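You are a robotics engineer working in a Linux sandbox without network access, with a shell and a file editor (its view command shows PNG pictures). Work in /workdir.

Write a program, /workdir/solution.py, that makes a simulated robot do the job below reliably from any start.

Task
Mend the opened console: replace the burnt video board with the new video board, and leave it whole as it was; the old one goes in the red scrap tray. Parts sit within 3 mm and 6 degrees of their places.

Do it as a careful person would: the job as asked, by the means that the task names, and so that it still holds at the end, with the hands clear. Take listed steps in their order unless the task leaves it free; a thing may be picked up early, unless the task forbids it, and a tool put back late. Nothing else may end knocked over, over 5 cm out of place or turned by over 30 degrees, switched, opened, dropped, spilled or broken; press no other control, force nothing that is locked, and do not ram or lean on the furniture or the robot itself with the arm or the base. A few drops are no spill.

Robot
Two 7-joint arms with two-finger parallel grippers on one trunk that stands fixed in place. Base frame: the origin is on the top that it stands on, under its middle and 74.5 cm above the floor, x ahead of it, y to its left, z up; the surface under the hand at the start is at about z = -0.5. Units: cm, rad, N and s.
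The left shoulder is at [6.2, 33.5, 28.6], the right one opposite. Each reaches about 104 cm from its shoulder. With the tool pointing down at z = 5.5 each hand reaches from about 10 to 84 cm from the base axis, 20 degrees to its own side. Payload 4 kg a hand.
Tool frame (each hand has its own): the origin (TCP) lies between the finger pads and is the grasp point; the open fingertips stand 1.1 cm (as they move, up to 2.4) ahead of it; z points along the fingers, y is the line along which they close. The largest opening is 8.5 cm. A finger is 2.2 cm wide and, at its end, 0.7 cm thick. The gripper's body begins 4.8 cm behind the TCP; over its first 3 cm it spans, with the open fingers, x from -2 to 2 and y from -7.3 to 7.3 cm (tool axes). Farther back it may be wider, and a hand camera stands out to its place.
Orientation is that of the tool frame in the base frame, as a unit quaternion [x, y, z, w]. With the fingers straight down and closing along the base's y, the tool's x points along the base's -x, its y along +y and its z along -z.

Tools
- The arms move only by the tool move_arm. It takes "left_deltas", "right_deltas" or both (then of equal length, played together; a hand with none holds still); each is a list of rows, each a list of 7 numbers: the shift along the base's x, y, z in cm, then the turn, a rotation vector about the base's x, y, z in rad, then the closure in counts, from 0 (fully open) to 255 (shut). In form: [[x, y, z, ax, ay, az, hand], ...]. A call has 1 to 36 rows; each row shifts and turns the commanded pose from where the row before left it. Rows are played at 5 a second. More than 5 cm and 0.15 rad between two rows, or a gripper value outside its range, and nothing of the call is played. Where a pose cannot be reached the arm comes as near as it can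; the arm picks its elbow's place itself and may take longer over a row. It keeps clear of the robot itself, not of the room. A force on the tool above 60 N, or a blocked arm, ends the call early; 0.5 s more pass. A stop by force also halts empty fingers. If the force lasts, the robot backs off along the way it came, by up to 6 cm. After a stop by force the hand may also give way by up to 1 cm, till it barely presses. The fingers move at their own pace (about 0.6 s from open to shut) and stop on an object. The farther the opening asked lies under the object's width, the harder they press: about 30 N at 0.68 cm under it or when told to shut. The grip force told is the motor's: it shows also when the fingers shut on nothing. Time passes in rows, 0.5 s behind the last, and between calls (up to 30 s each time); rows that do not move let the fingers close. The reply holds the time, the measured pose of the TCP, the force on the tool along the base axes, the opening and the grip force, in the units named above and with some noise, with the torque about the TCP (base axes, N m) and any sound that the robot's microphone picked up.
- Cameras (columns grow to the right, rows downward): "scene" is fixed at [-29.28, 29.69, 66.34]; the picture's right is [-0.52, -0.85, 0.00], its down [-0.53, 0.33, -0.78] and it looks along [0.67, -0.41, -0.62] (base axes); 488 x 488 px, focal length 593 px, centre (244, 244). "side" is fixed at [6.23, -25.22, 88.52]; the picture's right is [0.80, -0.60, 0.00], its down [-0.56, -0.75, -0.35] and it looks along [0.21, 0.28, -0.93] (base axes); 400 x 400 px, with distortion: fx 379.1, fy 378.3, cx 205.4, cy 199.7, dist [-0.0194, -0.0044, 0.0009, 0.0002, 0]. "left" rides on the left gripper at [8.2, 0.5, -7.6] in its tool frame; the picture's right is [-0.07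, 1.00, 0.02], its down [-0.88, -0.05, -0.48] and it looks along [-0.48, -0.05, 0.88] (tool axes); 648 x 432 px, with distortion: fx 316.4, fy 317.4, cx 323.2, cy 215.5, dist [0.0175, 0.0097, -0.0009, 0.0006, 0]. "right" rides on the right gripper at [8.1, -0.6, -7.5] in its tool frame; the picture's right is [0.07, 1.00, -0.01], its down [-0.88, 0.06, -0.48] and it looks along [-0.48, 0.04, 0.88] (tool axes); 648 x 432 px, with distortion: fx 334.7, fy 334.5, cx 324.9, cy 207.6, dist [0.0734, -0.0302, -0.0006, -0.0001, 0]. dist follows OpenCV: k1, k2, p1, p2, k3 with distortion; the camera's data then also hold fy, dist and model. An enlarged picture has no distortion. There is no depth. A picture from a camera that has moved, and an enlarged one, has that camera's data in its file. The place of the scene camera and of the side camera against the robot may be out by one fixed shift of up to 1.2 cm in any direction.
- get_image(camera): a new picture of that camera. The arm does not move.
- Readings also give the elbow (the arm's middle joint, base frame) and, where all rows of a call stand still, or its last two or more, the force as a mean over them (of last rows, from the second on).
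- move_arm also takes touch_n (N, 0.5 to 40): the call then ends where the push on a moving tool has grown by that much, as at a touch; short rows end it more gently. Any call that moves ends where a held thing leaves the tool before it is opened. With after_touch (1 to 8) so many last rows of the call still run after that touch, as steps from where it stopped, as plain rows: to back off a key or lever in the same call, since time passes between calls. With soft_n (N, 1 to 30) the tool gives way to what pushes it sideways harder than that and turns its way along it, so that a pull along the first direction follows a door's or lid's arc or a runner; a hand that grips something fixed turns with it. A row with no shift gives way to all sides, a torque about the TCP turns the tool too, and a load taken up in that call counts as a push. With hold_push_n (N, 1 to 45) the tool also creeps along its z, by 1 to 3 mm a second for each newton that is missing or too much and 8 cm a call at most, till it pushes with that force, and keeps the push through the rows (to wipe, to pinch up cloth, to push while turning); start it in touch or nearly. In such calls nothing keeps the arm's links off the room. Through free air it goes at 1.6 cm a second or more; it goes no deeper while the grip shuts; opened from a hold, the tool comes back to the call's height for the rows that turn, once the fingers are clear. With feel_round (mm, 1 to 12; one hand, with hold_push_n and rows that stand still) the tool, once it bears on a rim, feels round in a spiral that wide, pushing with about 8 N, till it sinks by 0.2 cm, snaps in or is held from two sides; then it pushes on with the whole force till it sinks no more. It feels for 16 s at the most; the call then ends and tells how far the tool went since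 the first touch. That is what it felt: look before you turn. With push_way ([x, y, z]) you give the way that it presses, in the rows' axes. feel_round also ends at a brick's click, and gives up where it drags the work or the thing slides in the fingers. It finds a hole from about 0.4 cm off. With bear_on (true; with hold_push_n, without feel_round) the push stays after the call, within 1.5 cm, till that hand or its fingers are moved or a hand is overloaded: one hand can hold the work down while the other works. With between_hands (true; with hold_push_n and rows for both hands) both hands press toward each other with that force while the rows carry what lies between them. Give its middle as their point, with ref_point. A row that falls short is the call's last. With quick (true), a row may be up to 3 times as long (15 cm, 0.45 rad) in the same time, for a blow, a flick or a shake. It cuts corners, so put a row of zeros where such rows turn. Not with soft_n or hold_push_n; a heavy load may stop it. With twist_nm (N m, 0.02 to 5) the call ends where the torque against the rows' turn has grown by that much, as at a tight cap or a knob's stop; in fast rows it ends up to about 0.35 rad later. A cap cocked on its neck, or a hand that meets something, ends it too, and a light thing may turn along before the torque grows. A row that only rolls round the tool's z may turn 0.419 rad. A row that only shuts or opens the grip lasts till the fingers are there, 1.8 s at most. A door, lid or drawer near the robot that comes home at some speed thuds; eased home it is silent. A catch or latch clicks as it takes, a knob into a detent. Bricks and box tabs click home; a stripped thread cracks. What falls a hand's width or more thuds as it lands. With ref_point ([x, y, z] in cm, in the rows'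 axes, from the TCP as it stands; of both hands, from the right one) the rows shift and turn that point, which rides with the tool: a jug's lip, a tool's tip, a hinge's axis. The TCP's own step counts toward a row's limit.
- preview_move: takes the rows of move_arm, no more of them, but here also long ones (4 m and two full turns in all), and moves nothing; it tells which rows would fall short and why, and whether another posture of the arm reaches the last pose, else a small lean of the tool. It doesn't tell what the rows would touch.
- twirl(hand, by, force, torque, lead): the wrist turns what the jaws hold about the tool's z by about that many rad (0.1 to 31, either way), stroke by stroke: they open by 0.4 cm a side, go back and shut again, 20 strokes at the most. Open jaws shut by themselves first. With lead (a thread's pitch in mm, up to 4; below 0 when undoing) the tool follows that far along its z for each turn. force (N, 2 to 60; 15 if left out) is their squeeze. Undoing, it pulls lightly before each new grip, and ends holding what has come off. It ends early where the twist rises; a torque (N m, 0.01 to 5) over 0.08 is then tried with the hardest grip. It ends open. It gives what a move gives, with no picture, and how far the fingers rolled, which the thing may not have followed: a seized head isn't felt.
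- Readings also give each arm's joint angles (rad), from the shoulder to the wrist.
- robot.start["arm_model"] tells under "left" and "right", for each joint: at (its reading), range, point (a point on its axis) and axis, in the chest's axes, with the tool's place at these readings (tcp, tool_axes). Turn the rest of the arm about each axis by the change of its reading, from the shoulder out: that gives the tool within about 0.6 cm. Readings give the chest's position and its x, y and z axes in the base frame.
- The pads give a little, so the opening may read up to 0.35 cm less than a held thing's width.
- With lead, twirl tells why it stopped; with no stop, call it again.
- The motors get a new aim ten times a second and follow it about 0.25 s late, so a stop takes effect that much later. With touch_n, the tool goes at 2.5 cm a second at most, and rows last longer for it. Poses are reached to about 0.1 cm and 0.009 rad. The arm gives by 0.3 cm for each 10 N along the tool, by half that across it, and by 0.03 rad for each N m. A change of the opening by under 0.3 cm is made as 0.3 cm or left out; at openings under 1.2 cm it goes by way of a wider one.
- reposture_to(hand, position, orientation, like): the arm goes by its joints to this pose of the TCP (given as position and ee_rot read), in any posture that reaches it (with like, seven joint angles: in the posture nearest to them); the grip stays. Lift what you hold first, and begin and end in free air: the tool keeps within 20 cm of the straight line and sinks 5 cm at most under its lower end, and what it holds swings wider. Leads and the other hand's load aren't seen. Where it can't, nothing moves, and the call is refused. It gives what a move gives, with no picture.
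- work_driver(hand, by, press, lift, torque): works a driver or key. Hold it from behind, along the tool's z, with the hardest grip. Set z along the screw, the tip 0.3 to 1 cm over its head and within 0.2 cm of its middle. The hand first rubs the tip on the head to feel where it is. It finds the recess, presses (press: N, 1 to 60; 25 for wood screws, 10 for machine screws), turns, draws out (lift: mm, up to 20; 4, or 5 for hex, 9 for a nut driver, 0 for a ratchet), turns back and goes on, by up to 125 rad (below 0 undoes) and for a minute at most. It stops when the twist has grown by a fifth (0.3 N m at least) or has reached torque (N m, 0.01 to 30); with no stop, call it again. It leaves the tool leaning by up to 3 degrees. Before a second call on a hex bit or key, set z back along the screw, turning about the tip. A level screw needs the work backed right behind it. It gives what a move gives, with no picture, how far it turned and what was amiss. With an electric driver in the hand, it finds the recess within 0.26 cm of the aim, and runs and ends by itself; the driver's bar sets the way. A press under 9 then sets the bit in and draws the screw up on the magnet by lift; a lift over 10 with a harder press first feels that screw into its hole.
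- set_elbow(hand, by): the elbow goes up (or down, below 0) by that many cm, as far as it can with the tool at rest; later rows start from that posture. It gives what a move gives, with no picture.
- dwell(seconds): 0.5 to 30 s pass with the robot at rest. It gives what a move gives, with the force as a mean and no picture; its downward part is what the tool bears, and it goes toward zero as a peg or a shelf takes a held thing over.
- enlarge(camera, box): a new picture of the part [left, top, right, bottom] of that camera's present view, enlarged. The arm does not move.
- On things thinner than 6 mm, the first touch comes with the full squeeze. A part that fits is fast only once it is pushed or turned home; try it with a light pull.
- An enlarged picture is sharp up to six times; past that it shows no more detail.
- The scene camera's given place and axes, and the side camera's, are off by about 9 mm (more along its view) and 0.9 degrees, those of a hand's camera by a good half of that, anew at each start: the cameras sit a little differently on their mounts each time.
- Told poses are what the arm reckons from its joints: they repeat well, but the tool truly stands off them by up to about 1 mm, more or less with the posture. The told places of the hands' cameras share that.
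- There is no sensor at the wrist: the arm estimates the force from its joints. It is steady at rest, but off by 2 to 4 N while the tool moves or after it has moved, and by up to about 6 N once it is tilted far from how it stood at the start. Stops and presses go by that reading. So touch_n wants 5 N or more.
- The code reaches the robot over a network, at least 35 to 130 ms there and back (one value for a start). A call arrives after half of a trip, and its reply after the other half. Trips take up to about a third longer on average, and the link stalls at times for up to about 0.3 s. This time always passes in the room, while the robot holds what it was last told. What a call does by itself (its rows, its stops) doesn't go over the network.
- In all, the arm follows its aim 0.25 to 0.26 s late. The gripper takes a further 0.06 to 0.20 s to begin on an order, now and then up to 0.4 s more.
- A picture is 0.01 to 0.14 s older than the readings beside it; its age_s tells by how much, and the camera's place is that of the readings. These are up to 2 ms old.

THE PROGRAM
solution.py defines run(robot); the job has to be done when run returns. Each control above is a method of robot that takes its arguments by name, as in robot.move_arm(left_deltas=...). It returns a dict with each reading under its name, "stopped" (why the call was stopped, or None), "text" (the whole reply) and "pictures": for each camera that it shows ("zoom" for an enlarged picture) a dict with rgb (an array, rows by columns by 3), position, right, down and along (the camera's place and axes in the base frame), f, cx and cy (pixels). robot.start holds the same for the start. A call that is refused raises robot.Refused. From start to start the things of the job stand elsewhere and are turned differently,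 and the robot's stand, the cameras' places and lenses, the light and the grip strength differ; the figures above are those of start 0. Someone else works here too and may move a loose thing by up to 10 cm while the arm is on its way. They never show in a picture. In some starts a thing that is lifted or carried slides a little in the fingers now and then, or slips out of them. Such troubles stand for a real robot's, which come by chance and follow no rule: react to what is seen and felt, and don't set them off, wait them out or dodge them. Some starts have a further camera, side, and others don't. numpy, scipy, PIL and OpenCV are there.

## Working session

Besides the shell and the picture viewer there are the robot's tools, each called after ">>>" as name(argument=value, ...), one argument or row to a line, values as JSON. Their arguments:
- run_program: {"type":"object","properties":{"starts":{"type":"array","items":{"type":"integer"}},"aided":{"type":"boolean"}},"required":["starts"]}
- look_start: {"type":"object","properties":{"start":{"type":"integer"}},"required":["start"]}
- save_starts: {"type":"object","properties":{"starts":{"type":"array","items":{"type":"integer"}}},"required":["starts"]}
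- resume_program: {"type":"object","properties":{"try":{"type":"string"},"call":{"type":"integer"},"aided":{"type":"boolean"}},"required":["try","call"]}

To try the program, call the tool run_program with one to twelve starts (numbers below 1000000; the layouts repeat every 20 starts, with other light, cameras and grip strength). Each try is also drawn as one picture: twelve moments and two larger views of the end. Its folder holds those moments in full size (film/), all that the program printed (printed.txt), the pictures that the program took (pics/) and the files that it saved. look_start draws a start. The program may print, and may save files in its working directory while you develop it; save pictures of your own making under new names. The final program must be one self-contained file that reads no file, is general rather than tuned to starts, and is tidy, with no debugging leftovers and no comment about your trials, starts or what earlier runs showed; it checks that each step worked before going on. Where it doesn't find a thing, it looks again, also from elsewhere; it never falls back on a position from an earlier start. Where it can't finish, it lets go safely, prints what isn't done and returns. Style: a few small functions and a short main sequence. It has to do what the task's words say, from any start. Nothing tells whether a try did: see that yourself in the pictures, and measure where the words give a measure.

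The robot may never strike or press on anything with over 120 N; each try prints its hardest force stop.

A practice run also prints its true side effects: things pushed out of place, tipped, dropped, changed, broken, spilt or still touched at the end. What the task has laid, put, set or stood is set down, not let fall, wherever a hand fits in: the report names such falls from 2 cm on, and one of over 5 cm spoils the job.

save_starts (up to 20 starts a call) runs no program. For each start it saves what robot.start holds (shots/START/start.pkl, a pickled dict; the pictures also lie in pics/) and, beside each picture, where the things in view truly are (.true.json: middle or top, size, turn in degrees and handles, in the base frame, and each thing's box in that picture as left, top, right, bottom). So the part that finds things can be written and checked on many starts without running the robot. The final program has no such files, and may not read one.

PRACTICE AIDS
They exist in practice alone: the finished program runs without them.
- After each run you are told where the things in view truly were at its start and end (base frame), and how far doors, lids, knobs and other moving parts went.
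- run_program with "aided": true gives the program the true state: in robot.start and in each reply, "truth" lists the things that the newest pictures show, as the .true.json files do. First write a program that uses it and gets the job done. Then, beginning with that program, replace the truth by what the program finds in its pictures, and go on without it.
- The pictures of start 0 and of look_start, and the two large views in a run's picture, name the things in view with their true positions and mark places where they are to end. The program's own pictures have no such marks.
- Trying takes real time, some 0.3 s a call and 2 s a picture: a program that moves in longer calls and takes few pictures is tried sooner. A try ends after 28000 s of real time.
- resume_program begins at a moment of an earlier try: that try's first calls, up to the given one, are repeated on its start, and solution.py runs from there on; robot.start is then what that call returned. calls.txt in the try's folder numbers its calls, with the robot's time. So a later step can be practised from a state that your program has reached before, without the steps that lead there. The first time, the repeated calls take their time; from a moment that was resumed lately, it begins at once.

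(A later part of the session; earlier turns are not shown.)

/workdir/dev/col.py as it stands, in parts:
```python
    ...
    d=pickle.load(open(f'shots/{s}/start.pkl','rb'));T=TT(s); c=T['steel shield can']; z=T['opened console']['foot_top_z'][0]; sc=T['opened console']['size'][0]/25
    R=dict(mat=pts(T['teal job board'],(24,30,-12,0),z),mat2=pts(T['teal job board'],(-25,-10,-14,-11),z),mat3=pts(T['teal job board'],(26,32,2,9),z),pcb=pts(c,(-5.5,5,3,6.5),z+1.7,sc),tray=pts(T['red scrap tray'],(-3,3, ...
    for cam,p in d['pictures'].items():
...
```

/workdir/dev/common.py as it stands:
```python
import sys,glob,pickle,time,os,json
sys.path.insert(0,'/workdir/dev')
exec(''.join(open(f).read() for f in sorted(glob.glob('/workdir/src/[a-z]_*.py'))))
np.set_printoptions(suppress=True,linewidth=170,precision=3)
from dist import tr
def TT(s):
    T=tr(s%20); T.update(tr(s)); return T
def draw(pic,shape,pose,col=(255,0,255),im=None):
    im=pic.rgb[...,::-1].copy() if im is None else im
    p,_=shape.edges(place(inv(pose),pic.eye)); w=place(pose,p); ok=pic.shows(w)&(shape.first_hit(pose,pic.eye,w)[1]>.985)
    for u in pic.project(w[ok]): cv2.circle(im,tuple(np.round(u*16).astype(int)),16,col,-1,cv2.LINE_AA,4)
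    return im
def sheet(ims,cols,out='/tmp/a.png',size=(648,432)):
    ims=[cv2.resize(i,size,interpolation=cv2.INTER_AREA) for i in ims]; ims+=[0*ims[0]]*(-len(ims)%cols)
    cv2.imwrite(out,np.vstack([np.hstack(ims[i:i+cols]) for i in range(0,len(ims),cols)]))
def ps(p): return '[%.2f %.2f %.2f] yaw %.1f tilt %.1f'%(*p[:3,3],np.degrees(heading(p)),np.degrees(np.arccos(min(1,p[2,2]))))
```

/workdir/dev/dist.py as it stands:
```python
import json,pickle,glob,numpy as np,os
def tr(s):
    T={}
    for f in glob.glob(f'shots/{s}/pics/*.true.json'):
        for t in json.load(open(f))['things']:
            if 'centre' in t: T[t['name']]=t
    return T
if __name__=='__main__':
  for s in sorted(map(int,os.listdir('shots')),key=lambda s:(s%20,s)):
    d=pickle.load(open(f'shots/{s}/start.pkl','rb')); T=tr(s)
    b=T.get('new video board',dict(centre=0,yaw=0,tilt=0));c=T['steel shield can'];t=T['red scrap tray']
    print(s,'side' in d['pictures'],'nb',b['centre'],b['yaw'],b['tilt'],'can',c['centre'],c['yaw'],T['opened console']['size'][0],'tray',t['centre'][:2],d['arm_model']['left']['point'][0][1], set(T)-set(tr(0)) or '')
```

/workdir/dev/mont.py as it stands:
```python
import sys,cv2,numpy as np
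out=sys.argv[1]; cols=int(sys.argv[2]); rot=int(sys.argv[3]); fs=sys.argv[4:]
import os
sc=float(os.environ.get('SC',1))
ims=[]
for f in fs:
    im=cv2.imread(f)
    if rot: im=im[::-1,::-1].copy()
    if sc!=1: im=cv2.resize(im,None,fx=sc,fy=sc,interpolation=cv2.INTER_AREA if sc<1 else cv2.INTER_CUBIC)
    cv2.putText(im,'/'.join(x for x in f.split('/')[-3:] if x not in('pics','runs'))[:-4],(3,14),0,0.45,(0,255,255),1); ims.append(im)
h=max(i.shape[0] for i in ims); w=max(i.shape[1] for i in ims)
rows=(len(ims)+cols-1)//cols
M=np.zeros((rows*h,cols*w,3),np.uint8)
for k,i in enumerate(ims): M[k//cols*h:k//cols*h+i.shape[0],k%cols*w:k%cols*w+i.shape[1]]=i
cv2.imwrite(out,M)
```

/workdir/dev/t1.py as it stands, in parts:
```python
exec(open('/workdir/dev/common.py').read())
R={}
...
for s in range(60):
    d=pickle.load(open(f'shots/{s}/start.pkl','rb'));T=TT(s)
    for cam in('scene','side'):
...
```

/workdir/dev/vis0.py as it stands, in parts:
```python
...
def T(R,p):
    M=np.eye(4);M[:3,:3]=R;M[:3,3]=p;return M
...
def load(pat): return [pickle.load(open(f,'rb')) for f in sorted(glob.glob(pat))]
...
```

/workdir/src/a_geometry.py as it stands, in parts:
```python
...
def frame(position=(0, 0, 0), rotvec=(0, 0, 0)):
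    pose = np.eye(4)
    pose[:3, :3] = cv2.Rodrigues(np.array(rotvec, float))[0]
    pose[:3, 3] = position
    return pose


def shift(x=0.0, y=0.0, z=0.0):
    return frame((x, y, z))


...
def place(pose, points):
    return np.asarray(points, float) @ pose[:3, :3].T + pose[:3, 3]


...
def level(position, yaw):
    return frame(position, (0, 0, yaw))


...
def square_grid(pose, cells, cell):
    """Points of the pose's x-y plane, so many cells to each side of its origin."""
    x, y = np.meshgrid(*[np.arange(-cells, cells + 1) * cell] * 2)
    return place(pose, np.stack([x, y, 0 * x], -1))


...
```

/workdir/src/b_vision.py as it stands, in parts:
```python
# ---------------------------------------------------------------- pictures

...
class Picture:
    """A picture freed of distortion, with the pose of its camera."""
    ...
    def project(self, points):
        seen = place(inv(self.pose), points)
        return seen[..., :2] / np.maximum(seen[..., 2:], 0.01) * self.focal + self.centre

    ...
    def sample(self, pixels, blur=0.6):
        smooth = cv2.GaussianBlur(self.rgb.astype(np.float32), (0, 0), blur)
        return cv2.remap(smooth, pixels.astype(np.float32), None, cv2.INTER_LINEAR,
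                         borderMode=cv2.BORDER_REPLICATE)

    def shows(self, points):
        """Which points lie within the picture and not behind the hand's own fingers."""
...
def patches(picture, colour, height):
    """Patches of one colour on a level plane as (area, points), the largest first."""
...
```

View /workdir/runs/010_start0/film.png

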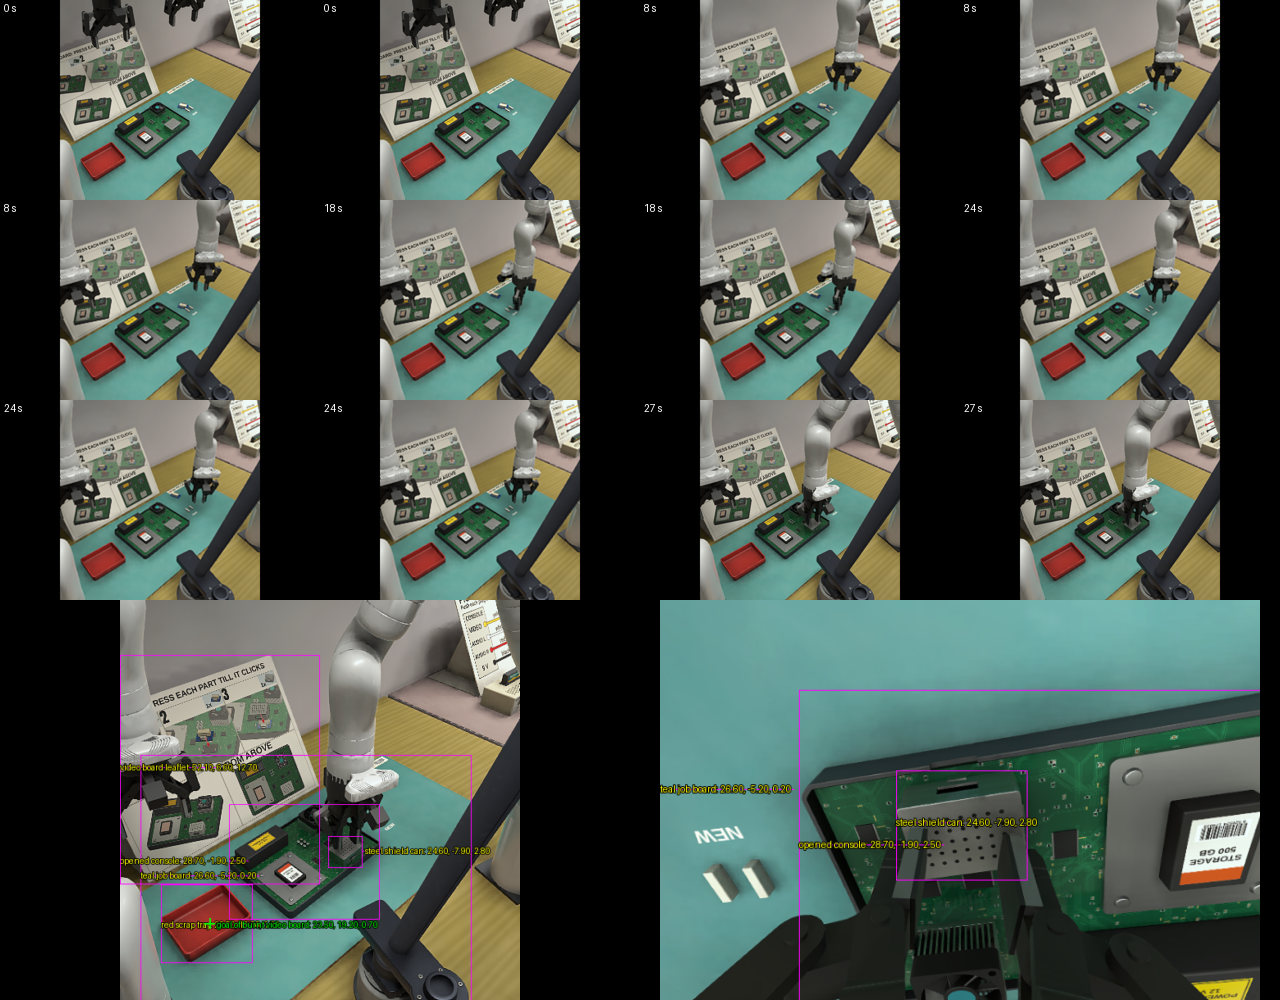

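```bash
cd /workdir && cat > dev/t4.py <<'E'
exec(open('/workdir/dev/common.py').read())
for s in range(60):
    d=pickle.load(open(f'shots/{s}/start.pkl','rb'));T=TT(s)
    m=[t for n,t in T.items() if 'job board' in n][0]; M=inv(level(m['centre'],np.radians(m['yaw'])))
    out=[]
    for cam in d['pictures']:
        pic=Picture(d['pictures'][cam])
        o=[]
        for a,P in patches(pic,'mat',.3):
            if a<25: continue
            e=(abs(place(M,P)[:,:2])-np.array(m['size'][:2])/2).max(1)
            o.append('%d(%.0f%s)'%(a,e.max(),'!' if e.min()>0 else ''))
        out.append(cam[:2]+' '+' '.join(o))
    print(s,' | '.join(out))
E
python dev/t4.py
```

```text
0 sc 1408(2) | ri 519(0) | le 751(-0) | si 1680(0)
1 sc 966(0) | ri 490(-0) 84(33!) 76(32!) 49(42!) 41(42!) 30(31!) | le 511(1) | si 1602(1)
2 sc 1466(1) | ri 822(-0) 49(-10) | le 626(0) 30(35!) 28(33!) | si 1689(0)
3 sc 1255(-0) 52(31!) | ri 678(0) | le 728(-0) | si 1795(1)
4 sc 1324(1) | ri 1145(1) 53(38!) 29(36!) | le 328(0) | si 1288(2)
5 sc 1550(4) | ri 386(0) 66(1) | le 494(-1) 50(-1) | si 1731(1)
6 sc 1101(2) 91(46!) 80(45!) 45(22!) 35(43!) 31(42!) | ri 554(-0) 50(26!) 49(12!) 39(24!) 26(33!) | le 894(1) 84(42!) 37(52!) 34(37!) 27(53!) 27(36!) | si 1549(1) 31(24!) 29(23!)
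7 sc 1283(3) 42(42!) | ri 662(0) 71(35!) 35(33!) 29(33!) 25(42!) | le 483(-0) 32(33!) | si 1553(2)
8 sc 1532(1) | ri 822(0) 46(31!) 30(42!) 26(39!) | le 1399(0) | si 1459(2)
9 sc 1386(-0) | ri 828(-0) | le 473(0) | si 1603(1)
10 sc 831(2) 159(1) | ri 571(0) 71(0) | le 461(0) 259(0) | si 1568(0)
11 sc 1099(1) 101(-1) | ri 938(1) | le 707(0) | si 962(1)
12 sc 1069(1) | ri 541(0) 71(34!) 70(15!) 41(34!) | le 550(0) | si 1559(1)
13 sc 1261(1) | ri 286(-0) 62(28!) 57(28!) | le 1003(-0) 60(30!) 30(28!) 29(38!) | si 1367(2)
14 sc 1639(2) | ri 791(1) 52(-0) | le 336(0) 330(1) | si 1619(2)
15 sc 1649(1) | ri 253(1) | le 384(0) 40(30!) 34(42!) | si 1752(0)
16 sc 1239(1) | ri 469(1) 91(34!) 88(34!) 42(47!) 37(42!) 31(30!) | le 616(-0) | si 1729(1)
17 sc 1678(1) | ri 846(-0) | le 789(0) 78(35!) 39(30!) 30(32!) | si 1434(1)
18 sc 1011(2) 115(2) | ri 1045(0) | le 539(1) | si 1414(2)
19 sc 1353(2) | ri 433(0) | le 1288(0) | si 1635(2)
20 sc 1466(3) | ri  | le 329(0) | si 1632(1)
21 sc 588(4) 586(3) | ri 384(1) | le 660(0) | si 1567(2)
22 sc 1350(-0) | ri 405(1) | le 365(-0) | si 1926(1) 26(22!) 25(21!)
23 sc 1397(2) | ri 1005(1) | le 525(0) | si 1771(1)
24 sc 1183(2) | ri 867(1) | le 376(1) | si 1654(1)
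25 sc 1338(2) | ri 502(-0) 86(38!) 51(51!) 34(34!) 33(34!) 29(45!) | le 499(-0) 98(-1) 41(-7) | si 1826(1) 58(13!) 32(24!)
26 sc 1283(1) | ri 562(1) | le 541(1) 32(-8) | si 1274(2)
27 sc 841(3) | ri 921(0) 26(-8) | le 335(0) | si 1494(2)
28 sc 1805(2) 53(33!) 44(30!) | ri 939(1) 100(36!) 57(44!) 39(33!) 33(46!) | le 503(-0) 43(23!) 42(23!) 40(10!) | si 1827(0)
29 sc 1624(1) | ri 159(1) 46(30!) | le 221(-0) 110(26!) 50(20!) 25(18!) | si 1577(1)
30 sc 871(1) 204(1) | ri 684(1) 94(0) | le 394(-0) 40(-0) | si 1619(1)
31 sc 1171(0) | ri 826(0) | le 664(0) | si 1563(0)
32 sc 1237(2) | ri 620(-0) | le 742(2) | si 1433(1)
33 sc 1440(1) | ri 311(-0) 55(28!) 42(27!) 31(29!) | le 325(1) | si 1557(1)
34 sc 1260(1) | ri 458(1) | le 362(1) 163(-0) | si 1794(2)
35 sc 1284(0) | ri 570(1) | le 405(0) 105(39!) 42(39!) 27(26!) | si 1740(1)
36 sc 1332(1) | ri 579(1) | le 1315(1) | si 1538(1)
37 sc 1316(2) | ri 650(-0) | le 342(0) | si 1784(1)
38 sc 946(2) 100(3) | ri 925(0) | le 964(1) | si 1357(1)
39 sc 1175(1) | ri 433(0) 57(30!) 44(40!) 36(28!) 29(40!) | le 181(1) | si 1691(2)
40 sc 1536(1) | ri 357(1) | le 316(-0) | si 1573(0)
41 sc 1168(1) | ri 448(-0) | le 432(1) | si 1318(1)
42 sc 1556(3) 25(38!) | ri 517(-0) 41(40!) | le 687(-0) 38(31!) | si 1872(0)
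43 sc 1493(1) | ri 895(1) | le 470(0) | si 1885(1)
44 sc 688(2) 670(1) | ri 766(1) 54(37!) 50(41!) | le 506(1) | si 1268(2) 53(1) 25(-2)
45 sc 1271(1) 28(30!) 25(30!) | ri 504(-0) 111(-0) | le 519(0) 177(-1) 40(39!) | si 1703(1)
46 sc 1209(1) | ri 997(0) 93(39!) 74(31!) 62(29!) 34(38!) | le 534(0) | si 1530(2) 63(17!)
47 sc 913(0) | ri 613(1) 41(30!) 31(43!) 25(40!) | le 318(1) | si 1578(0)
48 sc 1319(2) | ri 740(1) | le 1688(-0) | si 1721(1)
49 sc 1619(2) | ri 693(0) | le 576(-0) | si 1688(1)
50 sc 866(3) 228(4) | ri 464(1) 153(-0) | le 273(1) | si 1657(1)
51 sc 1526(5) | ri 969(0) | le 647(0) 64(-1) | si 1464(1)
52 sc 1273(1) | ri 709(1) 53(43!) 44(33!) 27(43!) | le 505(1) 83(32!) 67(43!) 42(30!) 37(29!) 33(43!) | si 1695(2)
53 sc 751(1) 152(1) 82(-2) | ri 441(1) | le 315(0) | si 1525(1)
54 sc 1338(0) | ri 572(0) 80(0) | le 370(-0) 140(-1) 38(-6) 35(-12) | si 1775(1)
55 sc 1303(1) | ri 665(0) | le 585(1) | si 1610(1)
56 sc 1603(2) | ri 1229(1) | le 578(0) | si 1777(1)
57 sc 1554(0) | ri 540(0) | le 1269(1) | si 1553(1)
58 sc 1298(1) | ri 1010(3) 74(28!) 66(27!) 35(38!) 32(37!) 30(34!) | le 729(1) 55(0) | si 1508(0)
59 sc 1088(1) | ri 852(1) | le 414(0) 173(40!) 38(27!) | si 1561(0)
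```

```bash
cd /workdir && cat > dev/t5.py <<'E'
exec(open('/workdir/dev/common.py').read())
A=[];TR=[];PC=[]
def med(pic,P):
    ok=pic.shows(P)
    if ok.mean()<.05: return [np.nan]*3
    c=np.log(pic.sample(pic.project(P))[ok]+8); return np.median(np.c_[c[:,1]-c[:,0],c[:,2]-c[:,1],c[:,1]],0)
for s in range(60):
    d=pickle.load(open(f'shots/{s}/start.pkl','rb'));T=TT(s)
    m=[t for n,t in T.items() if 'job board' in n][0]; M=level(m['centre'],np.radians(m['yaw']))
    G=square_grid(M@shift(24,0,0),20,.5)
    t=T['red scrap tray']; G2=square_grid(frame(t['centre']),5,.4)
    pics=[Picture(d['pictures'][c]) for c in('scene','side','left','right')]
    A.append([med(p,G) for p in pics]); TR.append([med(p,G2) for p in pics])
A=np.array(A);TR=np.array(TR)
print(A[20]); 
for X in(A,TR):
    m=np.nanmedian(X,1,keepdims=True); print(np.nanmedian(m,0),'between',np.nanstd(m,0),'within',1.48*np.nanmedian(abs(X-m),(0,1)))
a=np.nanmedian(A,1);t=np.nanmedian(TR,1);ok=~np.isnan(t[:,0]); print(np.corrcoef(a[ok].T,t[ok].T)[:3,3:]); print(np.percentile(a,[0,5,50,95,100],axis=0))
E
python dev/t5.py 2>/dev/null; SC=.66 python dev/mont.py /tmp/a.png 3 0 shots/{20,44,59}/pics/000_{scene,left,right}.png
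```

```text
[[ 0.446 -0.102  4.989]
 [ 0.427 -0.125  5.016]
 [   nan    nan    nan]
 [   nan    nan    nan]]
[[ 0.392 -0.03   4.976]] between [[0.053 0.045 0.122]] within [0.041 0.029 0.058]
[[-0.979 -0.074  4.115]] between [[0.134 0.103 0.174]] within [0.111 0.055 0.132]
[[ 0.053  0.255 -0.258]
 [-0.165  0.063 -0.115]
 [-0.047 -0.237  0.695]]
[[ 0.241 -0.122  4.719]
 [ 0.289 -0.108  4.817]
 [ 0.392 -0.03   4.976]
 [ 0.458  0.033  5.231]
 [ 0.503  0.061  5.245]]
```

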